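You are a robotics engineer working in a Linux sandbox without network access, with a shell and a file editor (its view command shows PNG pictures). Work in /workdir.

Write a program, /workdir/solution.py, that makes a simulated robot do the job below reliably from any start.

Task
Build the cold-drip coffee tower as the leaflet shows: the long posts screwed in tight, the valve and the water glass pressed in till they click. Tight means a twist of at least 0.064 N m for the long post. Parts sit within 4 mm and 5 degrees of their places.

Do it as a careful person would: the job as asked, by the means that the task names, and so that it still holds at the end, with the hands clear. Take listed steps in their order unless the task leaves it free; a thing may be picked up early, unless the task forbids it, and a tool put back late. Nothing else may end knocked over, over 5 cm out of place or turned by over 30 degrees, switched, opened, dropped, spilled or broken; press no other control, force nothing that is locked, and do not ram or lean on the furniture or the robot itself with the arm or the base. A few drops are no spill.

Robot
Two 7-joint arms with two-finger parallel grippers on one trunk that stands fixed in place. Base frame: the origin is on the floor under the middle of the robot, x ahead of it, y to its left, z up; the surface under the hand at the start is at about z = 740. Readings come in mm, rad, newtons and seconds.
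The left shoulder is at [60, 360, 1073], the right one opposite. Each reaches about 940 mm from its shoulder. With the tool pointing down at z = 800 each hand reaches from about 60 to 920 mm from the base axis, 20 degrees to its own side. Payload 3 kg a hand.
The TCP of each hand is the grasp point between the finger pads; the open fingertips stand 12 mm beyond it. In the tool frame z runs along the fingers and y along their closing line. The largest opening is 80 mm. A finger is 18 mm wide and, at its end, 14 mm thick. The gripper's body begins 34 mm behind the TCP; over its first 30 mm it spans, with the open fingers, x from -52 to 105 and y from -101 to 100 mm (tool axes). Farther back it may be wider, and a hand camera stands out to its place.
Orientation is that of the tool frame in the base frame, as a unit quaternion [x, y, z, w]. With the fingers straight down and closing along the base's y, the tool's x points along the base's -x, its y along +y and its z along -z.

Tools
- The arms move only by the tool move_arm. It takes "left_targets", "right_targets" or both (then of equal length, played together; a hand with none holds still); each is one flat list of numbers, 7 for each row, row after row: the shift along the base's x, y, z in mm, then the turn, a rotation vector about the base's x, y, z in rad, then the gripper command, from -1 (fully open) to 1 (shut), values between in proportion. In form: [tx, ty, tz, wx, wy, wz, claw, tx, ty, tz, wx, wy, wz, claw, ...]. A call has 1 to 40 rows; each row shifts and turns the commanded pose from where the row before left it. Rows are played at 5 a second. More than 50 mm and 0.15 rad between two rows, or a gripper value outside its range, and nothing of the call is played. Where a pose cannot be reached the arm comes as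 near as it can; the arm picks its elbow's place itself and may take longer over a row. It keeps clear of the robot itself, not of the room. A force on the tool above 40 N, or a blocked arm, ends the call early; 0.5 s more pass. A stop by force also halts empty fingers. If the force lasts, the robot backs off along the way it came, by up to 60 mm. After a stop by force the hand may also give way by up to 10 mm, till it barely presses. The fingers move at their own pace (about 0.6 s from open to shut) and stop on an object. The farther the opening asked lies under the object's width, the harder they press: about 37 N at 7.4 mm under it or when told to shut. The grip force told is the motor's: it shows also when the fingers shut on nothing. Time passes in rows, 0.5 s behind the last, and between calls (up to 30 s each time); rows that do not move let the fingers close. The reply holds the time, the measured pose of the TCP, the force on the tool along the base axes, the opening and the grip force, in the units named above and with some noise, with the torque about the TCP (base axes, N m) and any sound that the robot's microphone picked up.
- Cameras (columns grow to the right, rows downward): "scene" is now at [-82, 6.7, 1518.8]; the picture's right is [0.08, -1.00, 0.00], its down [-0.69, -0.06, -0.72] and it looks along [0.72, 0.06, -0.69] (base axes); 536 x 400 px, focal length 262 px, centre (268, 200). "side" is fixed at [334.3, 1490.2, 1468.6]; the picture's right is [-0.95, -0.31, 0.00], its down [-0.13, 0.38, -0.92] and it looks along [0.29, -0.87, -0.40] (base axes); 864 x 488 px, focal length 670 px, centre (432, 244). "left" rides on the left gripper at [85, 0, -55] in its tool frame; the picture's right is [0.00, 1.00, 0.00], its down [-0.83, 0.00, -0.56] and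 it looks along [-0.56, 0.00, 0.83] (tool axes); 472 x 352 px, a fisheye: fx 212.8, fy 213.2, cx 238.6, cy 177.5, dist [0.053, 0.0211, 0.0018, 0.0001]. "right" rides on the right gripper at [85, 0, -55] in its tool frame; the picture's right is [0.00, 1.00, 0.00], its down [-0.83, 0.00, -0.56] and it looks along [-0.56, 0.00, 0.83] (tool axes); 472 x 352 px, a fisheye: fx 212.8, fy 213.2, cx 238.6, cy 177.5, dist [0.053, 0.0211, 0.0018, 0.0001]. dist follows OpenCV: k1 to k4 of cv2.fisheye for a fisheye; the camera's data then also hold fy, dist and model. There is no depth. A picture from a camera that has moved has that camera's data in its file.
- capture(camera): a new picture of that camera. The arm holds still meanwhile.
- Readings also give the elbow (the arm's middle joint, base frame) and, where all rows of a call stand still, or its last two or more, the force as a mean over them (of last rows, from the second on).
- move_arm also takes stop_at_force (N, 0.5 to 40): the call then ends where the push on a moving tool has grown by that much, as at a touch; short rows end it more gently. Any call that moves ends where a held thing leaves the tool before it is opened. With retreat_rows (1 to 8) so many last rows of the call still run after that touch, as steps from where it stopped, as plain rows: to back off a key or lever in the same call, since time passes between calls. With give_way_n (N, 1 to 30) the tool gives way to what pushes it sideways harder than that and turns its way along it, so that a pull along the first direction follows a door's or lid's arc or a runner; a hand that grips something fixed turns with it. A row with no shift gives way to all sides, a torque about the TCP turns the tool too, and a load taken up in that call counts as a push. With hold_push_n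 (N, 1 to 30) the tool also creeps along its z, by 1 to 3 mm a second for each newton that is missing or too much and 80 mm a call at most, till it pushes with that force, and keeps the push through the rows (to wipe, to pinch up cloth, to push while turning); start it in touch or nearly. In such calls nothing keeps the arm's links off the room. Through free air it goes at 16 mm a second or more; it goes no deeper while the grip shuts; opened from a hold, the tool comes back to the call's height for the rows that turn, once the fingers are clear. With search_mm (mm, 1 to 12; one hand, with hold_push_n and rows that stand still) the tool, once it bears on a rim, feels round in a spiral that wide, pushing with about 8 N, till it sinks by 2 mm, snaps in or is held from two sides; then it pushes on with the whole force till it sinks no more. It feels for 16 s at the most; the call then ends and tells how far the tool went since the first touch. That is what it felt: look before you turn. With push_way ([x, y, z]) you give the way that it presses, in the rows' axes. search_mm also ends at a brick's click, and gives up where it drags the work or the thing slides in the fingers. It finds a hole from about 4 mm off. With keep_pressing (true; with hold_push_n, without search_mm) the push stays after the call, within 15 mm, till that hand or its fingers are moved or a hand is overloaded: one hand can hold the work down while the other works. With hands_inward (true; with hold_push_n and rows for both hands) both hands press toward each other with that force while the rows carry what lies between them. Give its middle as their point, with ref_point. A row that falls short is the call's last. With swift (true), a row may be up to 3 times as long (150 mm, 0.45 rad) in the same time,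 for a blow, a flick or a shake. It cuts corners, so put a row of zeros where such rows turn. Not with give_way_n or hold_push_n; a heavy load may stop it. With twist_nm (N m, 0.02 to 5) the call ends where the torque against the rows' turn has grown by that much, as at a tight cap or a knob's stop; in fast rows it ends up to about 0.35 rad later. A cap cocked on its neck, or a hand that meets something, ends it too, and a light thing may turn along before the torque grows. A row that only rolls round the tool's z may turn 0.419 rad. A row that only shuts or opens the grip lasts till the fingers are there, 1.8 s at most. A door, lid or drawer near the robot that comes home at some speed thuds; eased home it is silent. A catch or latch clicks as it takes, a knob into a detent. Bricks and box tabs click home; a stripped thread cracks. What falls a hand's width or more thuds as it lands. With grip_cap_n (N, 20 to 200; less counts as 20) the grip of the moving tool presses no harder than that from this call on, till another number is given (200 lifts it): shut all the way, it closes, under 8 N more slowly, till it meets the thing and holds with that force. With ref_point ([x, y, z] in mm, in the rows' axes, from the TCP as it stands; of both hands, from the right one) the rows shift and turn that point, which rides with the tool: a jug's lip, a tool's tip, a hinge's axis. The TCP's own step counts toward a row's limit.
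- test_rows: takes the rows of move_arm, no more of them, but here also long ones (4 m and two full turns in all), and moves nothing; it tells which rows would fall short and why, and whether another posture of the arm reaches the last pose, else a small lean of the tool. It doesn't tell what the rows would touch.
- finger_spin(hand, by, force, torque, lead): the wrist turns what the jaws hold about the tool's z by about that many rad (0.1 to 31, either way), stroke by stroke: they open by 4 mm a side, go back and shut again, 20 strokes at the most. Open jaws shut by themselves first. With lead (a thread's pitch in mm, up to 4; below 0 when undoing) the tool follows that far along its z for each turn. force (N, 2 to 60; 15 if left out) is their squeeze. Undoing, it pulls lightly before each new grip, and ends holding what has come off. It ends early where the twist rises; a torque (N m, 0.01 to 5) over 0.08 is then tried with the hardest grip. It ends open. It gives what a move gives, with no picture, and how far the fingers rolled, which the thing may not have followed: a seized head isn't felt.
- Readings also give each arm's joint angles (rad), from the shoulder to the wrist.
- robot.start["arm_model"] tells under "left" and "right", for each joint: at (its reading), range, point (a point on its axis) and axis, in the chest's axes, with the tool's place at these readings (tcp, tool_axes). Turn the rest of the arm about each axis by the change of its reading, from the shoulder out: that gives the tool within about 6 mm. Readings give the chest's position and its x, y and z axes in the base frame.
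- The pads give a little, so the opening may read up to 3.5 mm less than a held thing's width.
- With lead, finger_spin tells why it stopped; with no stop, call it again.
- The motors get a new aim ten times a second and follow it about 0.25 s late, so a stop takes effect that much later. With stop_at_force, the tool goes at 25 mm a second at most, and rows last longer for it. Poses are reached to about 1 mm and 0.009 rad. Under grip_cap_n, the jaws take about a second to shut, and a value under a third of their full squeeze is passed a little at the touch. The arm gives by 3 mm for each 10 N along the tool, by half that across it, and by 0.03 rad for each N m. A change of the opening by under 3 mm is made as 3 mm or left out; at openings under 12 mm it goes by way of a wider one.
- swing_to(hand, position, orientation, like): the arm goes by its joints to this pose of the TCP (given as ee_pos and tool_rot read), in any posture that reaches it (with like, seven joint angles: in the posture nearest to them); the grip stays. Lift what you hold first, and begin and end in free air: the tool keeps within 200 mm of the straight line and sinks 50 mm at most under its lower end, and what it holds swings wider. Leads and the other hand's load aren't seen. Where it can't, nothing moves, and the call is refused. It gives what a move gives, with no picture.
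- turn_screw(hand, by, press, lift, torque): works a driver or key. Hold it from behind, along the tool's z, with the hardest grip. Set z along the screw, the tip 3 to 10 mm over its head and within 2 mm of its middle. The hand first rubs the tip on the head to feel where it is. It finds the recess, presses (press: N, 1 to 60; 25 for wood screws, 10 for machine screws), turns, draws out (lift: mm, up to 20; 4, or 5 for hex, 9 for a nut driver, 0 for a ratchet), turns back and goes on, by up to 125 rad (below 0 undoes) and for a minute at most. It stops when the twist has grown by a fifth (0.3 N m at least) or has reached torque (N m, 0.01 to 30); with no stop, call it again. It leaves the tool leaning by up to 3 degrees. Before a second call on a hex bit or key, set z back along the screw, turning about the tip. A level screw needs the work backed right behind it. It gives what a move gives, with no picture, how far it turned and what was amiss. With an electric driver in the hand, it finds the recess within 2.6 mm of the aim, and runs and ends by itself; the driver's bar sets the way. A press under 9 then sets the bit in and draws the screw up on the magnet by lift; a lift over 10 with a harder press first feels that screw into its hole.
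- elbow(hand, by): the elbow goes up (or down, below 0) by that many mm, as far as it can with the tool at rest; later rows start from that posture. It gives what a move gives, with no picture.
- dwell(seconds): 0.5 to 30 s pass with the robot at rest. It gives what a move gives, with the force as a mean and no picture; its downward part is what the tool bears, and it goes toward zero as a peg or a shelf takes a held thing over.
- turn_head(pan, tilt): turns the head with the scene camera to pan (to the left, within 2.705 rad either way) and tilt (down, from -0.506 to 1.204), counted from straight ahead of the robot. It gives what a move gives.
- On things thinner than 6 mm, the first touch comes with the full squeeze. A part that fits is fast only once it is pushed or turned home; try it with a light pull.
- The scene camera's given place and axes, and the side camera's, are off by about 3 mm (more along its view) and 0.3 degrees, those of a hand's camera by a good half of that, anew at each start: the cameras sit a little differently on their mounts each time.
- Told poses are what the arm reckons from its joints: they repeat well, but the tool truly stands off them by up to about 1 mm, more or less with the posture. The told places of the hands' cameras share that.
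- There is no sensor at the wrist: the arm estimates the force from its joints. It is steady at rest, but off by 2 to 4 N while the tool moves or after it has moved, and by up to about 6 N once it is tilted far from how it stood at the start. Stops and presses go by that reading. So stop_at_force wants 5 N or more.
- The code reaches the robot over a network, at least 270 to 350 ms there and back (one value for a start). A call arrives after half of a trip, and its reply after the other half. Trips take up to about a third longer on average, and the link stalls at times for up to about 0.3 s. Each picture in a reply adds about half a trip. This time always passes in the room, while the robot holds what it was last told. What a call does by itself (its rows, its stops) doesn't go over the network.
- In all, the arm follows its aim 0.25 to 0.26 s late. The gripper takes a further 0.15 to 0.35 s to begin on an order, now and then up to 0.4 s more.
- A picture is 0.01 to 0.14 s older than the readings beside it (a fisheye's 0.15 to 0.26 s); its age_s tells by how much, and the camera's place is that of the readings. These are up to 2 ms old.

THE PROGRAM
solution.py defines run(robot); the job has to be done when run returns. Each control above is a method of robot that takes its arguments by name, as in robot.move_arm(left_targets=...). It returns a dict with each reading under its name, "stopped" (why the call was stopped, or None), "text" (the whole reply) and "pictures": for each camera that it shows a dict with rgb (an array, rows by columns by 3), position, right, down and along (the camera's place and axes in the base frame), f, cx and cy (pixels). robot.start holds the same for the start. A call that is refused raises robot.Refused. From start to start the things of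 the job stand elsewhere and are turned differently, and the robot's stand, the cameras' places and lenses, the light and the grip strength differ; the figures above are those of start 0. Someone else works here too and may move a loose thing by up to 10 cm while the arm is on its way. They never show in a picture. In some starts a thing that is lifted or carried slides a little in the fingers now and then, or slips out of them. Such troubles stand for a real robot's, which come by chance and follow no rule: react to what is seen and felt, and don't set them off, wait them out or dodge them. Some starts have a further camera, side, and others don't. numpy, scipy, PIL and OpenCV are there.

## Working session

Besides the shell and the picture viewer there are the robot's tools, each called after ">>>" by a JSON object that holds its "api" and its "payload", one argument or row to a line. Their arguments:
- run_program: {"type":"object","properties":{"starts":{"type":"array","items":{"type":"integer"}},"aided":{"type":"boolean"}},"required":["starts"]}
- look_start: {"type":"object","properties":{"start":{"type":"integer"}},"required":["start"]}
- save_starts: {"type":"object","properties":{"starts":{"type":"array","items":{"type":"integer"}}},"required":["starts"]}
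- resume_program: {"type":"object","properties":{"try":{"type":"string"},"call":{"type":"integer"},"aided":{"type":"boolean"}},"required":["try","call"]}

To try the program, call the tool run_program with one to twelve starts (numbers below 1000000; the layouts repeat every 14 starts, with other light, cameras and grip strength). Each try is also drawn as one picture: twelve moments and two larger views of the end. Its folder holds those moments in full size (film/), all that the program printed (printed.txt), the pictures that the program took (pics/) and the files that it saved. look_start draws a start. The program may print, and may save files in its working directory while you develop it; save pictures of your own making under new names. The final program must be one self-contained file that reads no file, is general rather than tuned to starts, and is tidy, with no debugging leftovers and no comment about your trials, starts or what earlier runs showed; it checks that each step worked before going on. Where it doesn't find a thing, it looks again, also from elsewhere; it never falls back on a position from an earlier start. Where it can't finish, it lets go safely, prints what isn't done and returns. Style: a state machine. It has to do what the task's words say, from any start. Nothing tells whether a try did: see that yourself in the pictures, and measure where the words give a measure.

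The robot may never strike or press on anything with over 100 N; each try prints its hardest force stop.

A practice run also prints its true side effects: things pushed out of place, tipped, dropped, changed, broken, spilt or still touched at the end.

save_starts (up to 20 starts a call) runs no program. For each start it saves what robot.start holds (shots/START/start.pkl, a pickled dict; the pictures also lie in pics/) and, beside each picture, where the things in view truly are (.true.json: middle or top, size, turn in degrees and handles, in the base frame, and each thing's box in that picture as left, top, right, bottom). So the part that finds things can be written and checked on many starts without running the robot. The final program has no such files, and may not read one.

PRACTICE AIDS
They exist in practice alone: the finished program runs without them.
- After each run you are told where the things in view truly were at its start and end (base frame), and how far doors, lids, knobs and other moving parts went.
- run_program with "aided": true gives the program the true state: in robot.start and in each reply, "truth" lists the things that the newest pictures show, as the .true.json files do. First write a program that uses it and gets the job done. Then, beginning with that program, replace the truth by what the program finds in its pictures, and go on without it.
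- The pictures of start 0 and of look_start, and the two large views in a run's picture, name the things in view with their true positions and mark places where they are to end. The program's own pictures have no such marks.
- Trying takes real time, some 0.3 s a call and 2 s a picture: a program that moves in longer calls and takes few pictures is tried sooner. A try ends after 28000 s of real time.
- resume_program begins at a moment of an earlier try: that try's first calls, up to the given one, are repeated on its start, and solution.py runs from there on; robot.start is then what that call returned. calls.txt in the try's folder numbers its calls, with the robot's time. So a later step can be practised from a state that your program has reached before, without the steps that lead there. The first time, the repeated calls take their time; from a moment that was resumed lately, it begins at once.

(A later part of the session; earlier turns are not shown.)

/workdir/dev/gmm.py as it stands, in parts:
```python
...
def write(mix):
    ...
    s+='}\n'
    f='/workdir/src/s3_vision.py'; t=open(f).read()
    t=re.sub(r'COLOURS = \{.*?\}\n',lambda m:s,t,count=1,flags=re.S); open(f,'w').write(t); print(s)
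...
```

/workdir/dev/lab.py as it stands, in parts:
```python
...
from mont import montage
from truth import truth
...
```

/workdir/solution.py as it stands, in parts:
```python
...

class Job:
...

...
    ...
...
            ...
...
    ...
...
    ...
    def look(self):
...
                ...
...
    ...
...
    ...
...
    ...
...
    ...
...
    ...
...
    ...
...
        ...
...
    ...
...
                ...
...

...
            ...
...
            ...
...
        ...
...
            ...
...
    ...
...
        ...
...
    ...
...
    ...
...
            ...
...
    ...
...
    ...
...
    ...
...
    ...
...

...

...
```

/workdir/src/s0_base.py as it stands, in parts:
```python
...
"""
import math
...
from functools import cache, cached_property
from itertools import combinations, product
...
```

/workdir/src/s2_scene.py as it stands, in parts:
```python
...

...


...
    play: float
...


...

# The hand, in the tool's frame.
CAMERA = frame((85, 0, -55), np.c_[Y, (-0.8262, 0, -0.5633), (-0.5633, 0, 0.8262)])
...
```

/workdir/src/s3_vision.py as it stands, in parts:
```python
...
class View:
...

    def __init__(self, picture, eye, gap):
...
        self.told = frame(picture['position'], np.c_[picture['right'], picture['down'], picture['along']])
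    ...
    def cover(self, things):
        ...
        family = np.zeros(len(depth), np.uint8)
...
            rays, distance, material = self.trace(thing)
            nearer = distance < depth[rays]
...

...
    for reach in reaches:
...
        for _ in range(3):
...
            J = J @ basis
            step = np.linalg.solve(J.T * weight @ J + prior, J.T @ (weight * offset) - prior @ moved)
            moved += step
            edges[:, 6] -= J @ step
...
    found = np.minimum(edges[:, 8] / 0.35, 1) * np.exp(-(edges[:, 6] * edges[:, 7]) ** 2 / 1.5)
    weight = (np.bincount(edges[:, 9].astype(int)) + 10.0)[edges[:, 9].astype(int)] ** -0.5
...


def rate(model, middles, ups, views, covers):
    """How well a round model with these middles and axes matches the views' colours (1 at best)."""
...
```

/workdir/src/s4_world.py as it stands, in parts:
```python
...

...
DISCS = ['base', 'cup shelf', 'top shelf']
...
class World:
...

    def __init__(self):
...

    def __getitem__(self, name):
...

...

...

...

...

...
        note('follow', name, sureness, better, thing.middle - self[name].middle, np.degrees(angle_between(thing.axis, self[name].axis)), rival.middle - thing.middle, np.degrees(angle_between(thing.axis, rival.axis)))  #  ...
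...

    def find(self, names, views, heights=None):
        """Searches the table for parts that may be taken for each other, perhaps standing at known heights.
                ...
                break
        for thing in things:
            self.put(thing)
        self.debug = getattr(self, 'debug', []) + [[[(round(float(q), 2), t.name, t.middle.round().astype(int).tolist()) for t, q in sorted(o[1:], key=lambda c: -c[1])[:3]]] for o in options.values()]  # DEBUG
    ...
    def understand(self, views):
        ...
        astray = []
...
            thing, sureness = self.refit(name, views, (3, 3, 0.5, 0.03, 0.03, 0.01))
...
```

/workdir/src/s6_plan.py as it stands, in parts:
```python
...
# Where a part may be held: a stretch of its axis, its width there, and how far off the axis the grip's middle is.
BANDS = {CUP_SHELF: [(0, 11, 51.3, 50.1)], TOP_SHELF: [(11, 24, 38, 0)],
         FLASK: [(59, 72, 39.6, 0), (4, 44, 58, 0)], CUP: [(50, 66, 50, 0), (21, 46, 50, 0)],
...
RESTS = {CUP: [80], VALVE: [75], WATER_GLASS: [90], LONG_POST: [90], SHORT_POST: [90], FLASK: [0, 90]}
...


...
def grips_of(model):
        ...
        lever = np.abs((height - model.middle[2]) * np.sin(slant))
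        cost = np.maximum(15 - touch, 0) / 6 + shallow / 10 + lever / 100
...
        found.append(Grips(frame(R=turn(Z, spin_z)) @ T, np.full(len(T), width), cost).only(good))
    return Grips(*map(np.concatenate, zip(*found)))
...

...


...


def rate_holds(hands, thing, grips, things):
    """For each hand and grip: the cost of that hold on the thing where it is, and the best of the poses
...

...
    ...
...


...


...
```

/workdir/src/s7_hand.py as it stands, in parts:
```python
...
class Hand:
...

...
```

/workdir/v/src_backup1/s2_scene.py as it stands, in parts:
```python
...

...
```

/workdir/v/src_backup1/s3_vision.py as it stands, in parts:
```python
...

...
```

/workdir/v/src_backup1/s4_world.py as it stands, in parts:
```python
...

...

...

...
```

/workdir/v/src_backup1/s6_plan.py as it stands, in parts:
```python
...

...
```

```bash
cd /workdir; cp -r src v/src_backup1; python3 - <<'E'
def sub(p,a,b):
    s=open(p).read(); assert a in s,(p,a); open(p,'w').write(s.replace(a,b))
sub('src/s0_base.py','import math\n','import math\nfrom collections import Counter\n')
sub('src/s2_scene.py',open('src/s2_scene.py').read().split("# The leaflet's steps")[1].split("# The hand, in")[0].join(["# The leaflet's steps",""]),'''LONG_POSTS, SHORT_POSTS = ([f'{kind} post {k}' for k in (1, 2, 3)] for kind in ('long', 'short'))
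THREAD, PITCH, TIGHT = 5.0, 1.25, 0.08


class Step(NamedTuple):
    """A part's seat in the frame of the base, the parts that take it, how deep it goes into them, how far off it
    may be and still go in, and whether it has to be pressed till it clicks."""
    seat: np.ndarray
    supports: list
    depth: float
    play: float
    clicks: bool = False


STEPS = {'flask': Step(frame(11.2 * Z), ['base'], 7, 2),
         **{name: Step(frame(at), ['base'], 11.2, 0.6) for name, at in zip(LONG_POSTS, circle_of_three(6.9))},
         'cup shelf': Step(frame(129.5 * Z), LONG_POSTS, 13.4, 1.3),
         'grounds cup': Step(frame(94.6 * Z), ['cup shelf'], 30, 2),
         'drip screen': Step(frame(143.8 * Z), ['grounds cup'], 17, 1.6),
         **{name: Step(frame(at), ['cup shelf'], 10, 0.7) for name, at in zip(SHORT_POSTS, circle_of_three(141.3, np.pi / 3))},
         'top shelf': Step(frame(215.9 * Z, turn(Z, np.pi / 3)), SHORT_POSTS, 13.4, 1.3),
         'valve': Step(frame(200 * Z), ['top shelf'], 28, 2, clicks=True),
         'water glass': Step(frame(244.9 * Z), ['valve'], 11, 1.5, clicks=True),
         'lid': Step(frame(317.2 * Z), ['water glass'], 6.7, 2)}

''')
p='src/s3_vision.py'
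sub(p,'''    """A picture of a hand's camera."""

    def __init__(self, picture, eye, gap):
        self.eye, self.gap, self.rgb, self.traced = eye, gap, picture['rgb'], {}''','''    """A picture of a hand's camera. `held` is what the hand carried at the time."""

    def __init__(self, picture, eye, gap):
        self.eye, self.gap, self.rgb, self.traced, self.held = eye, gap, picture['rgb'], {}, []''')
sub(p,"        for thing in things:\n            rays, distance, material = self.trace(thing)","        for thing in things + self.held:\n            rays, distance, material = self.trace(thing)")
s=open(p).read(); a=s.index('def fit(thing'); b=s.index('def rate(')
s=s[:a]+'''def fit(thing, views, others, spread, reaches=(6, 4, 3, 2, 2), along=()):
    """Moves a thing, and `along` with it, onto their edges in the views. `spread` is how far it may be off: along
    and about its own axes. Gives the thing at its new pose and the share of the edges that were found there."""
    group, motion, moved = [thing, *along], np.eye(4), np.zeros(6)
    sights = [(member, view, view.cover(others + [t for t in group if t is not member])) for member in group for view in views]
    prior, basis = np.diag(0.6 / np.square(spread)), np.kron(np.eye(2), thing.T[:3, :3])
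    for reach in reaches:
        edges = np.concatenate([view.measure(member.at(motion @ member.T), reach, cover) for member, view, cover in sights])
        for _ in range(3):
            middle = place(motion, [thing.middle])[0]
            J, offset, weight = edge_terms(edges, middle, reach)
            J = J @ basis
            step = np.linalg.solve(J.T * weight @ J + prior, J.T @ (weight * offset) - prior @ moved)
            moved += step
            edges[:, 6] -= J @ step
            motion = twist(basis @ step, middle) @ motion
    found = np.minimum(edges[:, 8] / 0.35, 1) * np.exp(-(edges[:, 6] * edges[:, 7]) ** 2 / 1.5)
    weight = (np.bincount(edges[:, 9].astype(int)) + 10.0)[edges[:, 9].astype(int)] ** -0.5
    return thing.at(motion @ thing.T), found @ weight / (weight.sum() + 1)


'''+s[b:]
open(p,'w').write(s)
p='src/s4_world.py'
sub(p,'''PARTS = {'base': BASE, 'flask': FLASK, 'long post 1': LONG_POST, 'long post 2': LONG_POST, 'long post 3': LONG_POST,
         'cup shelf': CUP_SHELF, 'grounds cup': CUP, 'drip screen': SCREEN, 'short post 1': SHORT_POST,
         'short post 2': SHORT_POST, 'short post 3': SHORT_POST, 'top shelf': TOP_SHELF, 'valve': VALVE,
         'water glass': WATER_GLASS, 'lid': LID}''','''PARTS = {'base': BASE, 'flask': FLASK, **dict.fromkeys(LONG_POSTS, LONG_POST), 'cup shelf': CUP_SHELF,
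         'grounds cup': CUP, 'drip screen': SCREEN, **dict.fromkeys(SHORT_POSTS, SHORT_POST), 'top shelf': TOP_SHELF,
         'valve': VALVE, 'water glass': WATER_GLASS, 'lid': LID}''')
sub(p,'''    """Where things are, as far as it is known."""

    def __init__(self):
        self.things, self.table = {}, None
''','''    """Where things are, as far as it is known, and which parts sit in the tower."""

    def __init__(self):
        self.things, self.table, self.built = {}, None, []
''')
sub(p,'''    def find(self, names''','''    def seat(self, name):
        return Thing(name, PARTS[name], self['base'].T @ STEPS[name].seat)

    def set_base(self, T):
        self.put(self['base'].at(level(T, TABLE_Z)))
        for name in self.built:
            self.put(self.seat(name))

    def refit_tower(self, views, *loose):
        """Fits the tower anew, as one body. Gives the base's pose just as these views show it."""
        others, parts = self.others('base', *self.built, *loose), [self[name] for name in self.built]
        base, found = fit(self['base'], views, others, (4, 4, 1.5, 0.005, 0.005, 0.04), (9, 6, 4, 3, 2, 2), parts)
        note('tower', found, base.T[:3, 3] - self['base'].T[:3, 3], np.degrees(rotvec(base.T[:3, :3] @ self['base'].T[:3, :3].T)))  # DEBUG
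        self.set_base(base.T)
        return base.T

    def true_seat(self, name, views):
        """A part's seat just as these views show it: by the tower, and then by the parts that take it."""
        base, step = self.refit_tower(views, name), STEPS[name]
        tower = {part: self[part].at(base @ inv(self['base'].T) @ self[part].T) for part in ['base'] + self.built}
        drawn, seen = [], []
        for support in step.supports:
            others = [tower.get(thing.name, thing) for thing in self.others(support, name)]
            thing, _ = fit(tower[support], views, others, (0.6, 0.6, 0.01, 1e-4, 1e-4, 0.008), (3, 2, 2))
            marks = circle_of_three(0) if support in DISCS else [np.zeros(3)]
            drawn.append(place(tower[support].T, marks))
            seen.append(place(thing.T, marks))
        drawn, seen = np.concatenate(drawn), np.concatenate(seen)
        spokes = drawn - drawn.mean(0)
        yaw = np.cross(spokes, seen - drawn)[:, 2].sum() / ((spokes ** 2).sum() + 1)
        note('supports', (seen - drawn).mean(0), np.degrees(yaw))  # DEBUG
        return twist(np.r_[(seen - drawn).mean(0), yaw * Z], drawn.mean(0)) @ base @ step.seat

    def follow(self, name, views):
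        """Finds a loose part anew at or near its known place. Gives how sure that is."""
        thing, sureness = self.refit(name, views, (1.5, 1.5, 1.5, 0.03, 0.03, 0.03))
        rival, better = best_pose(thing, *guesses(thing.model, thing.middle), views, self.others(name))
        note('follow', name, sureness, better, thing.middle - self[name].middle, np.degrees(angle_between(thing.axis, self[name].axis)), rival.middle - thing.middle, np.degrees(angle_between(thing.axis, rival.axis)))  # DEBUG
        if better > sureness + 0.06:
            thing, sureness = rival, better
        if sureness > SURE:
            self.put(thing)
        return sureness

    def find(self, names''')
sub(p,"        for name in (name for name in PARTS if 'post' in name):","        for name in LONG_POSTS + SHORT_POSTS:")
p='src/s6_plan.py'
sub(p,"BANDS = {BASE: [(11, 18, 51.2, 54.4)], CUP_SHELF:","BANDS = {CUP_SHELF:")
sub(p,'''        cost = np.maximum(15 - touch, 0) / 6 + shallow / 10 + lever / 100
''','''        cost = np.maximum(15 - touch, 0) / 6 + shallow / 10 + lever / 100
        if model is LONG_POST:
            cost += 2.0 * ((slant != 0) | (np.abs(height - PAD[:, 1].mean() - SCREW_GRIP + 7) > 6))
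''')
sub(p,"PLAY = 8\n","PLAY, SCREW_GRIP = 8, 116\n")
sub(p,'''def rate_holds(''','''def alike(T, model, near):
    """Of the poses in which the model looks as it does at T, the one that is turned most like `near`."""
    R = T[:3, :3].T @ near[:3, :3]
    angle = math.atan2(R[1, 0] - R[0, 1], R[0, 0] + R[1, 1])
    if len(model.pieces) > 1:
        angle = round(angle / (2 * np.pi / 3)) * 2 * np.pi / 3
    return T @ frame(R=turn(Z, angle))


def rise(thing, things):
    """How far a thing has to go straight up to be well clear of these."""
    heights = span(10, 100, 3)
    clear = clearance(carried(raised(thing.T, heights[:, None]), part_balls(thing.model)), things) > 10
    return heights[clear.argmax()] if clear.any() else heights[-1]


def rate_holds(''')
sub(p,'''def plan_setting(''','''def plan_base(world, hands):
    """The least shift of the base that brings its threaded holes within easy reach from straight above, and
    the hold with fingertips in its recess that draws it there."""
    base, things = world['base'], world.others('base')
    shifts = grid(span(-48, 48, 6), span(-48, 48, 6), [0])
    shifts = shifts[norm(shifts, axis=1) <= 48]
    holes = place(base.T, circle_of_three(0)) + shifts[:, None]
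    far = np.min([norm((holes - hand.arm.shoulder)[..., :2], axis=-1) for hand in hands], 0).max(1)
    rim = part_balls(BASE, base.T)
    rim = rim[rim[:, 2] > TABLE_Z + 8]
    room = np.min([clearance(carried(frame(share * shifts), rim), things) for share in (0.5, 1)], 0)
    cost = np.maximum(far - 780, 0) + 0.3 * norm(shifts, axis=1) + np.where(room < min(clearance(rim, things), 6) - 1, np.inf, 0)
    shift = shifts[cost.argmin()]
    grips = Grips(frame(25.2 * Z, turn(Z, np.arange(8) * np.pi / 12) @ DOWN), np.full(8, 14.0), np.zeros(8))
    start, parts = rate_holds(hands, base, grips, things)
    return shift, best_hold(hands, grips, start + rate_holds(hands, base.at(frame(shift) @ base.T), grips, things)[0], parts)


def plan_screwing(hands, post, things):
    """The best hold straight above a post."""
    grips = Grips(frame([SCREW_GRIP * Z], DOWN), np.array([14.4]), np.zeros(1))
    return best_hold(hands, grips, *rate_holds(hands, post, grips, things))


def plan_setting(''')
sub('src/s7_hand.py',"        self.text = reply['text']\n","        self.text = reply['text']\n")
E
cat > src/s8_job.py <<'E'
# ------------------------------------------------------------------------------------------------ the job

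class Lost(Trouble):
    """A part isn't where it was thought to be."""


class Job:
    """The state machine: each state is a method that gives the next one."""

    def __init__(self, robot):
        self.hands, self.world = [Hand(robot, side) for side in ('right', 'left')], World()
        self.hand, self.name, self.hold, self.target, self.seating = self.hands[0], 'base', None, None, False
        self.troubles = Counter()

    def run(self):
        state = self.survey
        while state:
            try:
                note('==', state.__name__, self.name)  # DEBUG
                state = state()
            except Trouble as trouble:
                print(f'{self.name}: {trouble}')
                self.troubles[self.name] += 1
                if isinstance(trouble, Lost):
                    self.world.things.pop(self.name, None)
                state = self.recover if self.troubles[self.name] < 7 else self.give_up

    def around(self):
        """The things that the hand and its load have to keep clear of."""
        return self.world.others(self.name) if self.hand.load else self.world.others()

    def use(self, hand):
        for other in self.hands:
            if other is not hand:
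                other.park(self.world.others())
        self.hand = hand

    def look(self):
        """Takes a picture with the working hand and finds its load in it."""
        hand, view = self.hand, self.hand.look()
        if hand.load:
            if hand.gap < self.hold.width - 8:
                hand.load = None
                raise Lost('it has slipped out')
            thing, found = fit(hand.load.at(hand.T @ hand.load.T), [view], [], (1, 0.7, 1, 0.006, 0.03, 0.01))
            note('load', found, (inv(hand.T) @ thing.T)[:3, 3] - hand.load.T[:3, 3], np.degrees(rotvec(hand.T[:3, :3].T @ thing.T[:3, :3] @ hand.load.T[:3, :3].T)), 'gap', hand.gap)  # DEBUG
            hand.load, view.held = thing.at(inv(hand.T) @ thing.T), [thing]
        return view

    def toll(self, T):
        """Loads are carried low and over the table."""
        beyond = self.world.table.distance(T[..., :3, 3] * [1, 1, 0] + (TABLE_Z - 20) * Z) + 20
        return np.maximum(T[..., 2, 3] - TABLE_Z - 100, 0) / 150 + np.clip(beyond / 10, 0, 3)

    def back_off(self, distance=60):
        """Draws the empty hand back along its fingers, or else upwards."""
        hand = self.hand
        ways = np.array([backed(hand.T, distance), raised(backed(hand.T, distance / 2), distance / 2), raised(hand.T, distance)])
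        room = np.min([clearance(carried(hand.T + share * (ways - hand.T), hand.balls()), self.around(), 5)
                       for share in (0.2, 0.4, 0.7, 1)], 0)
        hand.move(ways[(np.where(hand.arm.postures(ways, hand.q)[1] < np.inf, room, -99) - [0, 1, 1.5]).argmax()], 15)

    def widest_gap(self, tool, width):
        """The opening that leaves as much room between the fingers as round them."""
        plays = np.array([PLAY, 11, 15, 22])
        gaps = np.minimum(width + plays, FULL_GAP)
        poses = np.array([backed(tool, back) for back in (0, 15, 30, 50)])
        room = [clearance(carried(poses, hand_balls(round(gap))), self.world.others(self.name), 12).min() for gap in gaps]
        return gaps[np.minimum(plays / 2, room).argmax()]

    def survey(self):
        """Looks over the whole table, from further places if something is missing."""
        unknown, views = [Thing('unknown', Model(Block((0, -800, 0), (800, 800, 160))), frame((480, 0, TABLE_Z)))], []
        for x, ys in ((700, (120, 380)), (620, (20, 260)), (760, (220, 500))):
            for hand in self.hands:
                for y in ys:
                    views += hand.scan(np.array([x, y * hand.outward, 0]), unknown)
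                hand.park(unknown)
                balance([view for view in views if view.eye is hand.eye])
            if not self.world.understand(views):
                break
        check_truth(self.world)  # DEBUG
        return self.draw_base if self.world.table else self.give_up

    def draw_base(self):
        """Draws the base a little nearer by its recess, if its holes are too far off."""
        shift, hold = plan_base(self.world, self.hands)
        note('shift', shift, hold.cost)  # DEBUG
        if norm(shift) == 0 or not hold.hand:
            return self.choose
        self.use(hold.hand)
        hand, start = self.hand, self.world['base'].T
        hand.set_gap(hold.width + PLAY)
        hand.travel(raised(hold.tool, 60), self.around())
        self.world.refit_tower([self.look()])
        tool = self.world['base'].T @ inv(start) @ hold.tool
        hand.move(raised(tool, 12), 20)
        hand.settle(raised(tool, 12), within=0.7)
        hand.move(tool, 3, stop_at_force=8)
        if hand.off(tool)[0] < 3:
            hand.move(frame(shift + 4 * unit(shift)) @ tool, 5, stop_at_force=25)
            hand.move(frame(-3 * unit(shift)) @ hand.T, 5)
        self.world.set_base(frame((hand.T - tool)[:3, 3]) @ self.world['base'].T)
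        hand.move(raised(hand.T, 90), 25)
        base, views = self.world['base'], [self.look()]
        base, sureness = best_pose(base, *guesses(BASE, base.middle, 0), views, self.world.others('base'), flat=True)
        note('base', sureness, base.middle - self.world['base'].middle)  # DEBUG
        if sureness < SURE:
            return self.survey
        self.world.set_base(base.T)
        return self.choose

    def choose(self):
        """Plans the next step of the leaflet."""
        world, left = self.world, [name for name in STEPS if name not in self.world.built]
        if not left:
            return self.inspect
        self.name = name = left[0]
        if name not in world.things:
            return self.search
        seat = world.seat(name)
        self.hold, self.target = plan(world, self.hands, world[name], seat, world.others(name))
        self.seating = self.target is seat
        note('plan', describe(self.hold), 'seat' if self.seating else self.target.middle)  # DEBUG
        if not self.hold.hand:
            print(f'{name}: no hand can get at it')
            return self.give_up
        return self.grasp

    def search(self):
        """Looks for a part that has gone: first where it was, then all over the table."""
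        last, views = self.hand.T[:3, 3], []
        points = sorted(grid([680], [-380, -130, 130, 380], [0]), key=lambda point: norm(point - last))
        for point in [last] + points:
            self.use(min(self.hands, key=lambda hand: norm(hand.arm.shoulder - point)) if views else self.hand)
            views += self.hand.scan(point, self.around())
            if views and not self.world.find([self.name], views):
                check_truth(self.world)  # DEBUG
                return self.choose
        raise Trouble('it is nowhere to be seen')

    def grasp(self):
        """Goes to the part, looking as it gets nearer, and shuts the fingers on it."""
        world, name, hold = self.world, self.name, self.hold
        self.use(hold.hand)
        hand, grip, tool, views = self.hand, inv(hold.part) @ hold.tool, hold.tool, []
        hand.set_gap(self.widest_gap(tool, hold.width))
        hand.travel(backed(tool, 70), self.around())
        for back in (35, 15):
            views.append(self.look())
            if world.follow(name, views) < SURE:
                raise Lost('it is no longer there')
            part = alike(world[name].T, PARTS[name], hold.part)
            tool = part @ grip
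            if norm((tool - hold.tool)[:3, 3]) > 7 or angle_between(part[:3, 2], hold.part[:3, 2]) > 0.2:
                raise Trouble('it lies otherwise than it did')
            hand.move(backed(tool, back), 12, stop_at_force=12 if back < 20 else 40)
        hand.settle(backed(tool, 15), within=0.7)
        hand.move(tool, 4, stop_at_force=8)
        if hand.off(tool)[0] > 4:
            raise Trouble('the fingers met something')
        hand.settle(tool, within=0.7)
        self.look()
        hand.load = world[name].at(inv(hand.T) @ part)
        note('at part', (inv(tool) @ hand.T)[:3, 3], hand.force)  # DEBUG
        hand.grip(0)
        note('gap', hand.gap, hold.width, hand.force)  # DEBUG
        if not -5 < hand.gap - hold.width < 3:
            hand.load = None
            hand.grip(hold.width + PLAY)
            raise Trouble('the fingers did not close on it as they should')
        hand.load = hand.load.at(frame(-(inv(tool) @ hand.T)[1, 3] * -Y) @ hand.load.T)
        return self.lift

    def lift(self):
        hand, thing = self.hand, self.world[self.name]
        stopped = hand.move(raised(hand.T, rise(thing, self.around())), 10)
        self.look()
        if stopped:
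            raise Trouble(stopped)
        return self.carry

    def carry(self):
        """Takes the load to a little above where it goes."""
        hand, things = self.hand, self.around()
        hold = plan_setting(hand, self.target, things)
        note('setting', describe(hold))  # DEBUG
        if not hold.hand:
            raise Trouble('it cannot be set down as it is held')
        self.target = self.target.at(hold.part)
        hand.travel(raised(hold.tool, rise(self.target, things) + 15), things, self.toll)
        return self.insert if self.seating else self.lay

    def lay(self):
        """Sets the load down on a flat top."""
        hand = self.hand
        self.look()
        tool = alike(self.target.T, self.target.model, hand.T @ hand.load.T) @ inv(hand.load.T)
        hand.move(raised(tool, 6), 12)
        hand.move(raised(tool, -4), 1.5, stop_at_force=5)
        self.let_go()
        return self.choose

    def let_go(self):
        hand = self.hand
        self.world.put(hand.load.at(hand.T @ hand.load.T))
        hand.grip(self.widest_gap(hand.T, self.hold.width))
        hand.load = None
        self.back_off()

    def insert(self):
        """Lowers the load into its seat. Where it meets a rim, it tries the likeliest spot that is left."""
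        hand, name, step, views = self.hand, self.name, STEPS[self.name], []
        for height in (rise(self.target, self.around()), step.depth + 6):
            views.append(self.look())
            seat = alike(self.world.true_seat(name, views), PARTS[name], hand.T @ hand.load.T)
            home, foot = seat @ inv(hand.load.T), hand.load.T[:3, 3]
            hand.move(raised(home, height), 10)
        rest = THREAD if name in LONG_POSTS else 0
        offsets = grid(span(-3, 3, 0.25), span(-3, 3, 0.25), [0]) * max(step.play, 1)
        chance = np.exp(-(norm(offsets, axis=1) / (1 + step.play)) ** 2)
        catches = norm(offsets[:, None] - offsets, axis=-1) < step.play
        for _ in range(14):
            aim = frame(offsets[(catches @ chance).argmax()]) @ home
            for height in (5, 3, 1.5):
                hand.move(raised(aim, step.depth + height), 6, rest=2)
            before = place(hand.T, [foot])[0] - seat[:3, 3]  # DEBUG
            hand.move(raised(aim, rest - 3), 1.5, stop_at_force=7)
            off = place(hand.T, [foot])[0] - seat[:3, 3]
            note('peck', (aim - home)[:2, 3], before, off, hand.force)  # DEBUG
            if off[2] < max(step.depth - 4, rest + 3):
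                break
            chance[norm((offsets - off)[:, :2], axis=1) < step.play] *= 0.15
        else:
            hand.move(raised(home, step.depth + 20), 10)
            raise Trouble('it does not go in')
        self.target = self.target.at(seat)
        if name in LONG_POSTS:
            return self.screw
        if step.clicks or off[2] > 2:
            hand.move(raised(hand.T, -off[2] - 12), 1.5, stop_at_force=30 if step.clicks else 12)
            note('press', place(hand.T, [foot])[0] - seat[:3, 3], hand.force, hand.text[-300:])  # DEBUG
        self.let_go()
        return self.check

    def screw(self):
        """Turns a long post, which stands in its hole, down till it is tight."""
        hand, name, post = self.hand, self.name, self.hand.load.at(self.hand.T @ self.hand.load.T)
        for turns in range(8):
            stopped = hand.call('finger_spin', hand=hand.side, by=2 * np.pi, lead=PITCH, torque=TIGHT, force=20)
            hand.load = None
            note('spin', hand.T[:3, 3] - post.T[:3, 3], hand.force, hand.text[-200:])  # DEBUG
            if stopped:
                break
        self.world.put(self.world.seat(name))
        hand.set_gap(hand.gap)
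        self.back_off()
        return self.check

    def check(self):
        """Looks whether the part sits in its seat."""
        world, name, views = self.world, self.name, [self.look()]
        world.refit_tower(views, name)
        world.put(world.seat(name))
        thing, sureness = world.refit(name, views, (2, 2, 3, 0.04, 0.04, 0.03))
        note('check', sureness, thing.T[:3, 3] - world[name].T[:3, 3], np.degrees(angle_between(thing.axis, Z)))  # DEBUG
        check_truth(world, name)  # DEBUG
        world.built.append(name)
        return self.choose

    def recover(self):
        """Gets the hand free and empty after a step has gone wrong."""
        hand = self.hand
        if hand.load and hand.gap > self.hold.width - 8:
            things = self.around()
            places = resting_places(self.world, hand.load.at(hand.T @ hand.load.T), things, [hand])
            if not places:
                return self.give_up
            self.target, self.seating = min(places, key=lambda stop: plan_setting(hand, stop, things).cost), False
            return self.carry
        if hand.load:
            hand.load = None
            self.world.things.pop(self.name, None)
        if not self.world.table:
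            return self.survey
        if clearance(carried(hand.T, hand.balls()), self.around()) < 20:
            self.back_off(40)
        return self.choose

    def inspect(self):
        self.use(None)
        print('The tower is built.')

    def give_up(self):
        print('Not done:', ', '.join(name for name in STEPS if name not in self.world.built))


def run(robot):
    robot = Recorder(robot)  # DEBUG
    Job(robot).run()
E
sed -i 's/^        self.hands, self.world = \[Hand/        self.hands, self.world = [Hand/' src/s8_job.py
cat > dev/harness.py <<'E'


# ---- dev harness (never part of the final file)
import pickle as _pk, time as _tm, traceback as _tb
np.set_printoptions(suppress=True, precision=2, linewidth=200)
REC = None
def note(*a):
    out = ['%.2f' % x if isinstance(x, (float, np.floating)) else str(x).replace('  ', ' ').replace('[ ', '[') for x in a]
    if REC is None: return print(*out)
    print(('%d %.0fs' % (REC.n, REC.time)) if a[0] == '==' else '    ', *out, file=REC.notes, flush=True)
def describe(h):
    if h.cost == np.inf: return 'NONE'
    G = inv(h.part) @ h.tool
    return '%s c%.1f tilt%.0f phi%.0f h%.0f' % (h.hand.side[0], h.cost, np.degrees(angle_between(h.tool[:3, 2], -Z)), np.degrees(np.arctan2(G[2, 0], -G[2, 2])), (G @ [0, 0, 3.5, 1])[2])
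TN = {'base': 'tower base', 'flask': 'coffee flask', 'valve': 'drip valve', 'lid': 'walnut lid'}
def check_truth(w, name=None):
    if REC is None: return
    REC.dump(w)
    tt = REC.truth['things'] if isinstance(REC.truth, dict) and REC.truth else REC.truth
    out = []
    for n in ([name, 'base'] if name else PARTS):
        c = [t for t in tt if t['name'] == TN.get(n, n.rstrip(' 123'))]
        if c and n in w.things:
            t = min(c, key=lambda t: norm(w[n].middle - t['centre'])); e = t['centre'] - w[n].middle
            if name or norm(e) > 3: out.append('%s %s %d' % (n, e.round(1), t['tilt']))
    if out: note('TRUTH', *out)
class Recorder:
    def __init__(s, robot):
        global REC
        REC = s
        s._r, s.start, s.Refused, s.f, s.n, s.time, s.truth = robot, robot.start, robot.Refused, open('log.pkl', 'wb'), 0, 0, {}
        s.notes = open('notes.txt', 'w')
        s.keep('start', {}, robot.start)
    def dump(s, w):
        with open('worlds.pkl', 'ab') as f: _pk.dump((s.n, {n: t.T for n, t in list(w.things.items()) + ([('table', w.table)] if w.table else [])}, list(w.built)), f)
    def keep(s, name, k, r):
        _pk.dump((name, k, r), s.f); s.f.flush()
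        if isinstance(r, dict):
            s.time = r.get('time', s.time); s.last = r
            if r.get('truth'): s.truth = r['truth']
    def __getattr__(s, name):
        def f(**k):
            try: r = getattr(s._r, name)(**k)
            except s.Refused as e:
                note('REFUSED', name, str(e)); raise
            s.n += 1; s.keep(name, k, r)
            if r.get('stopped'): note('[%d] %s: %s' % (s.n, name, r['stopped'][:110]))
            for key in r:
                if 'sound' in key or 'hear' in key: note('[%d] %s: %s' % (s.n, key, r[key]))
            return r
        return f
_print = print
def print(*a, **k):
    _print(*a, **k)
    if REC is not None and 'file' not in k: _print('!!', *a, file=REC.notes, flush=True)
E
cat > mk.sh <<'E'
#!/bin/bash
# mk.sh clean      -> clean solution.py
# mk.sh [dev/x.py] -> with harness (and that experiment)
cd /workdir
if [ "$1" = clean ]; then cat src/s*.py | grep -v '# DEBUG$' > solution.py; else cat src/s*.py dev/harness.py "$@" > solution.py; fi
python3 -m py_compile solution.py && rm -rf __pycache__ && wc -l solution.py
E
sed -i "s#^from mont import montage#exec(compile(open('/workdir/dev/harness.py').read(),'harness','exec'),globals())\nfrom mont import montage#" dev/lab.py
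tail -c 200 src/s7_hand.py | cat -A | tail -4; ./mk.sh
cat > dev/t8.py <<'E'
from render import *
for s in map(int,sys.argv[1:]):
    w,hands=saved_world(s); sh,h=plan_base(w,hands)
    far=lambda:[int(min(norm((w.seat(n).T[:3,3]-x.arm.shoulder)[:2]) for x in hands)) for n in LONG_POSTS]
    a=far(); w.set_base(frame(sh)@w['base'].T)
    n=LONG_POSTS[0]
    print(s,sh,describe(h),a,far(),describe(plan(w,hands,w[n],w.seat(n),w.others(n))[0]))
E
dev/par.sh t8.py "0 1 2 3 4 5 6" "7 8 9 10 11 12 13"
```

```text
        if norm(self.T[:3, 3] - home[:3, 3]) > 20:$
            self.travel(home, things)$
$
$
1745 solution.py
0 [0. 0. 0.] l c0.0 tilt0 phi-0 h22 [750, 644, 685] [750, 644, 685] l c0.0 tilt0 phi-0 h107
1 [-12. 6. 0.] l c0.0 tilt0 phi-0 h22 [691, 715, 792] [678, 702, 779] l c0.0 tilt0 phi-0 h107
2 [-42. 18. 0.] l c0.1 tilt0 phi0 h22 [827, 722, 788] [781, 676, 752] l c0.0 tilt1 phi-0 h107
3 [0. 0. 0.] l c0.0 tilt0 phi0 h22 [680, 693, 777] [680, 693, 777] l c0.0 tilt0 phi0 h107
4 [0. 0. 0.] l c0.1 tilt0 phi-0 h22 [780, 674, 747] [780, 674, 747] l c0.0 tilt0 phi-0 h107
5 [0. 0. 0.] l c0.1 tilt0 phi0 h22 [777, 676, 707] [777, 676, 707] l c0.0 tilt0 phi0 h107
6 [-12. 0. 0.] l c0.0 tilt0 phi0 h22 [791, 683, 738] [779, 672, 728] l c0.0 tilt0 phi-0 h107
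7 [0. 0. 0.] l c0.0 tilt0 phi-0 h22 [777, 670, 731] [777, 670, 731] l c0.0 tilt0 phi0 h107
8 [-36. -18. 0.] r c0.1 tilt0 phi-0 h22 [820, 717, 713] [780, 693, 673] l c1.0 tilt0 phi0 h107
9 [-6. 0. 0.] l c0.0 tilt0 phi0 h22 [782, 675, 744] [776, 670, 739] l c0.0 tilt0 phi-0 h107
10 [0. 0. 0.] l c0.1 tilt0 phi0 h22 [649, 686, 753] [649, 686, 753] l c0.0 tilt0 phi-0 h107
11 [-30. 18. 0.] r c0.1 tilt0 phi0 h22 [813, 709, 719] [778, 674, 700] l c0.0 tilt0 phi0 h107
12 [-30. 18. 0.] l c0.1 tilt0 phi0 h22 [719, 728, 814] [684, 693, 779] l c0.0 tilt0 phi-0 h107
13 [-42. 18. 0.] l c0.0 tilt0 phi-0 h22 [737, 738, 828] [691, 692, 783] l c0.0 tilt0 phi-0 h107
```

>>> {"api": "run_program", "payload": {
  "starts": [1,5,8,9],
  "aided": true
}}

```text
start 1: the program ran to its end; ended at 671 s after 169 calls; force stops 0; side effects: none; picture: runs/015_start1/film.png
truly, at the start (base frame, mm): tower base middle [734.0, 75.0, 749.0], turned -100.0 degrees; cup shelf middle [768.0, 442.0, 773.0], turned -85.0 degrees; top shelf middle [766.0, -318.0, 774.0], turned -90.0 degrees; short post middle [729.0, 299.0, 795.0], turned -85.0 degrees; short post middle [784.0, 304.0, 795.0], turned -85.0 degrees; short post middle [838.0, 309.0, 795.0], turned -85.0 degrees; coffee flask middle [654.0, -169.0, 786.0], turned 83.0 degrees; grounds cup middle [618.0, -439.0, 773.0], turned 69.0 degrees; drip screen middle [592.0, -339.0, 767.0], turned 87.0 degrees; walnut lid middle [648.0, 226.0, 760.0], turned 112.0 degrees; long post middle [643.0, 487.0, 819.0], turned -85.0 degrees; long post middle [649.0, 428.0, 819.0], turned -85.0 degrees; long post middle [654.0, 368.0, 819.0], turned -85.0 degrees; drip valve middle [774.0, -62.0, 752.0], turned -172.0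 degrees; water glass middle [923.0, -144.0, 769.0], turned -33.0 degrees; post board middle [733.0, 390.0, 754.0], turned -85.0 degrees
truly, at the end (base frame, mm): tower base middle [724.0, 82.0, 749.0], turned -99.0 degrees; cup shelf middle [768.0, 442.0, 773.0], turned -85.0 degrees; top shelf middle [766.0, -318.0, 774.0], turned -90.0 degrees; short post middle [729.0, 299.0, 795.0], turned -85.0 degrees; short post middle [784.0, 304.0, 795.0], turned -85.0 degrees; short post middle [838.0, 309.0, 795.0], turned -85.0 degrees; coffee flask middle [724.0, 82.0, 787.0], turned -17.0 degrees; grounds cup middle [618.0, -439.0, 773.0], turned 69.0 degrees; drip screen middle [592.0, -339.0, 767.0], turned 87.0 degrees; walnut lid middle [648.0, 226.0, 760.0], turned 112.0 degrees; long post middle [785.0, 72.0, 815.0], turned -117.0 degrees; long post middle [685.0, 33.0, 815.0], turned -102.0 degrees; long post middle [701.0, 139.0, 815.0], turned 71.0 degrees; drip valve middle [774.0, -62.0, 752.0], turned -172.0 degrees; water glass middle [923.0, -144.0, 769.0], turned -33.0 degrees; post board middle [733.0, 390.0, 754.0], turned -85.0 degrees
cup shelf: it lies otherwise than it did
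cup shelf: no hand can get at it
Not done: cup shelf, grounds cup, drip screen, short post 1, short post 2, short post 3, top shelf, valve, water glass, lid

start 5: the program ran to its end; ended at 407 s after 161 calls; force stops 4, the hardest at 43 N; side effects: wj long post1 is still touched; picture: runs/015_start5/film.png
truly, at the start (base frame, mm): tower base middle [706.0, 3.0, 749.0], turned -67.0 degrees; cup shelf middle [800.0, 376.0, 773.0], turned -89.0 degrees; top shelf middle [805.0, -372.0, 774.0], turned -110.0 degrees; short post middle [750.0, 237.0, 795.0], turned -89.0 degrees; short post middle [805.0, 238.0, 795.0], turned -89.0 degrees; short post middle [860.0, 239.0, 795.0], turned -89.0 degrees; coffee flask middle [697.0, -160.0, 786.0], turned -97.0 degrees; grounds cup middle [687.0, -273.0, 785.0], turned -110.0 degrees; drip screen middle [643.0, -333.0, 767.0], turned -74.0 degrees; walnut lid middle [602.0, 164.0, 754.0], turned -115.0 degrees; long post middle [679.0, 431.0, 819.0], turned -89.0 degrees; long post middle [680.0, 371.0, 819.0], turned -89.0 degrees; long post middle [681.0, 311.0, 819.0], turned -89.0 degrees; drip valve middle [828.0, -235.0, 762.0], turned 56.0 degrees; water glass middle [897.0, -151.0, 771.0], turned -32.0 degrees; post board middle [761.0, 327.0, 754.0], turned -89.0 degrees
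truly, at the end (base frame, mm): tower base middle [706.0, 7.0, 749.0], turned -65.0 degrees; cup shelf middle [800.0, 376.0, 773.0], turned -89.0 degrees; top shelf middle [805.0, -372.0, 774.0], turned -110.0 degrees; short post middle [750.0, 237.0, 795.0], turned -89.0 degrees; short post middle [805.0, 238.0, 795.0], turned -89.0 degrees; short post middle [860.0, 239.0, 795.0], turned -89.0 degrees; coffee flask middle [705.0, 8.0, 787.0], turned 58.0 degrees; grounds cup middle [687.0, -273.0, 785.0], turned -110.0 degrees; drip screen middle [643.0, -333.0, 767.0], turned -74.0 degrees; walnut lid middle [602.0, 164.0, 754.0], turned -115.0 degrees; long post middle [679.0, 431.0, 819.0], turned -89.0 degrees; long post middle [660.0, 41.0, 841.0], turned 29.0 degrees; long post middle [762.0, 33.0, 815.0], turned -112.0 degrees; drip valve middle [828.0, -235.0, 762.0], turned 56.0 degrees; water glass middle [897.0, -151.0, 771.0], turned -32.0 degrees; post board middle [761.0, 327.0, 754.0], turned -89.0 degrees
long post 2: it does not go in
Not done: long post 2, long post 3, cup shelf, grounds cup, drip screen, short post 1, short post 2, short post 3, top shelf, valve, water glass, lid

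start 8: the program ran to its end; ended at 756 s after 225 calls; force stops 0; side effects: wj low shelf is still touched; picture: runs/015_start8/film.png
truly, at the start (base frame, mm): tower base middle [737.0, -3.0, 749.0], turned -90.0 degrees; cup shelf middle [803.0, 386.0, 773.0], turned -90.0 degrees; top shelf middle [806.0, -372.0, 774.0], turned -102.0 degrees; short post middle [751.0, 247.0, 795.0], turned -90.0 degrees; short post middle [806.0, 247.0, 795.0], turned -90.0 degrees; short post middle [861.0, 247.0, 795.0], turned -90.0 degrees; coffee flask middle [672.0, -202.0, 786.0], turned -34.0 degrees; grounds cup middle [676.0, -290.0, 785.0], turned -102.0 degrees; drip screen middle [615.0, -343.0, 767.0], turned -99.0 degrees; walnut lid middle [630.0, 232.0, 764.0], turned -141.0 degrees; long post middle [683.0, 442.0, 819.0], turned -90.0 degrees; long post middle [683.0, 382.0, 819.0], turned -90.0 degrees; long post middle [683.0, 322.0, 819.0], turned -90.0 degrees; drip valve middle [616.0, -106.0, 752.0], turned 36.0 degrees; water glass middle [915.0, -232.0, 779.0], turned -163.0 degrees; post board middle [763.0, 337.0, 754.0], turned -90.0 degrees
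truly, at the end (base frame, mm): tower base middle [713.0, -10.0, 749.0], turned -98.0 degrees; cup shelf middle [706.0, -22.0, 915.0], turned -90.0 degrees; top shelf middle [806.0, -372.0, 774.0], turned -102.0 degrees; short post middle [751.0, 247.0, 795.0], turned -90.0 degrees; short post middle [806.0, 247.0, 795.0], turned -90.0 degrees; short post middle [861.0, 247.0, 795.0], turned -90.0 degrees; coffee flask middle [712.0, -10.0, 787.0], turned -28.0 degrees; grounds cup middle [676.0, -290.0, 785.0], turned -102.0 degrees; drip screen middle [615.0, -343.0, 767.0], turned -99.0 degrees; walnut lid middle [630.0, 232.0, 764.0], turned -141.0 degrees; long post middle [775.0, -18.0, 818.0], turned -140.0 degrees; long post middle [675.0, -59.0, 815.0], turned 61.0 degrees; long post middle [690.0, 48.0, 815.0], turned 79.0 degrees; drip valve middle [616.0, -106.0, 752.0], turned 36.0 degrees; water glass middle [910.0, -236.0, 779.0], turned -145.0 degrees; post board middle [763.0, 337.0, 754.0], turned -90.0 degrees
cup shelf: it does not go in
cup shelf: it cannot be set down as it is held
cup shelf: it cannot be set down as it is held
cup shelf: it cannot be set down as it is held
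cup shelf: it cannot be set down as it is held
cup shelf: it cannot be set down as it is held
cup shelf: it cannot be set down as it is held
Not done: cup shelf, grounds cup, drip screen, short post 1, short post 2, short post 3, top shelf, valve, water glass, lid

start 9: the program ran to its end; ended at 793 s after 238 calls; force stops 0; side effects: none; picture: runs/015_start9/film.png
truly, at the start (base frame, mm): tower base middle [746.0, 101.0, 749.0], turned -72.0 degrees; cup shelf middle [797.0, 415.0, 773.0], turned -92.0 degrees; top shelf middle [832.0, -278.0, 774.0], turned -82.0 degrees; short post middle [741.0, 278.0, 795.0], turned -92.0 degrees; short post middle [796.0, 277.0, 795.0], turned -92.0 degrees; short post middle [851.0, 275.0, 795.0], turned -92.0 degrees; coffee flask middle [660.0, -149.0, 786.0], turned -91.0 degrees; grounds cup middle [577.0, -289.0, 766.0], turned 82.0 degrees; drip screen middle [637.0, -376.0, 763.0], turned -22.0 degrees; walnut lid middle [591.0, 211.0, 754.0], turned 118.0 degrees; long post middle [679.0, 476.0, 819.0], turned -92.0 degrees; long post middle [677.0, 416.0, 819.0], turned -92.0 degrees; long post middle [675.0, 356.0, 819.0], turned -92.0 degrees; drip valve middle [561.0, -35.0, 752.0], turned -166.0 degrees; water glass middle [873.0, -113.0, 779.0], turned 11.0 degrees; glassware board middle [771.0, -239.0, 769.0], turned -82.0 degrees
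truly, at the end (base frame, mm): tower base middle [743.0, 105.0, 749.0], turned -73.0 degrees; cup shelf middle [744.0, 106.0, 881.0], turned 167.0 degrees; top shelf middle [832.0, -278.0, 774.0], turned -82.0 degrees; short post middle [741.0, 278.0, 795.0], turned -92.0 degrees; short post middle [796.0, 277.0, 795.0], turned -92.0 degrees; short post middle [851.0, 275.0, 795.0], turned -92.0 degrees; coffee flask middle [744.0, 105.0, 787.0], turned 33.0 degrees; grounds cup middle [743.0, 105.0, 867.0], turned 95.0 degrees; drip screen middle [679.0, -68.0, 753.0], turned 0.0 degrees; walnut lid middle [591.0, 211.0, 754.0], turned 118.0 degrees; long post middle [730.0, 45.0, 815.0], turned -92.0 degrees; long post middle [698.0, 147.0, 815.0], turned 77.0 degrees; long post middle [803.0, 124.0, 815.0], turned 29.0 degrees; drip valve middle [561.0, -35.0, 752.0], turned -166.0 degrees; water glass middle [873.0, -113.0, 779.0], turned 49.0 degrees; glassware board middle [771.0, -239.0, 769.0], turned -82.0 degrees
drip screen: it is no longer there
drip screen: the drip screen has slipped out
drip screen: no hand can get at it
Not done: drip screen, short post 1, short post 2, short post 3, top shelf, valve, water glass, lid
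```

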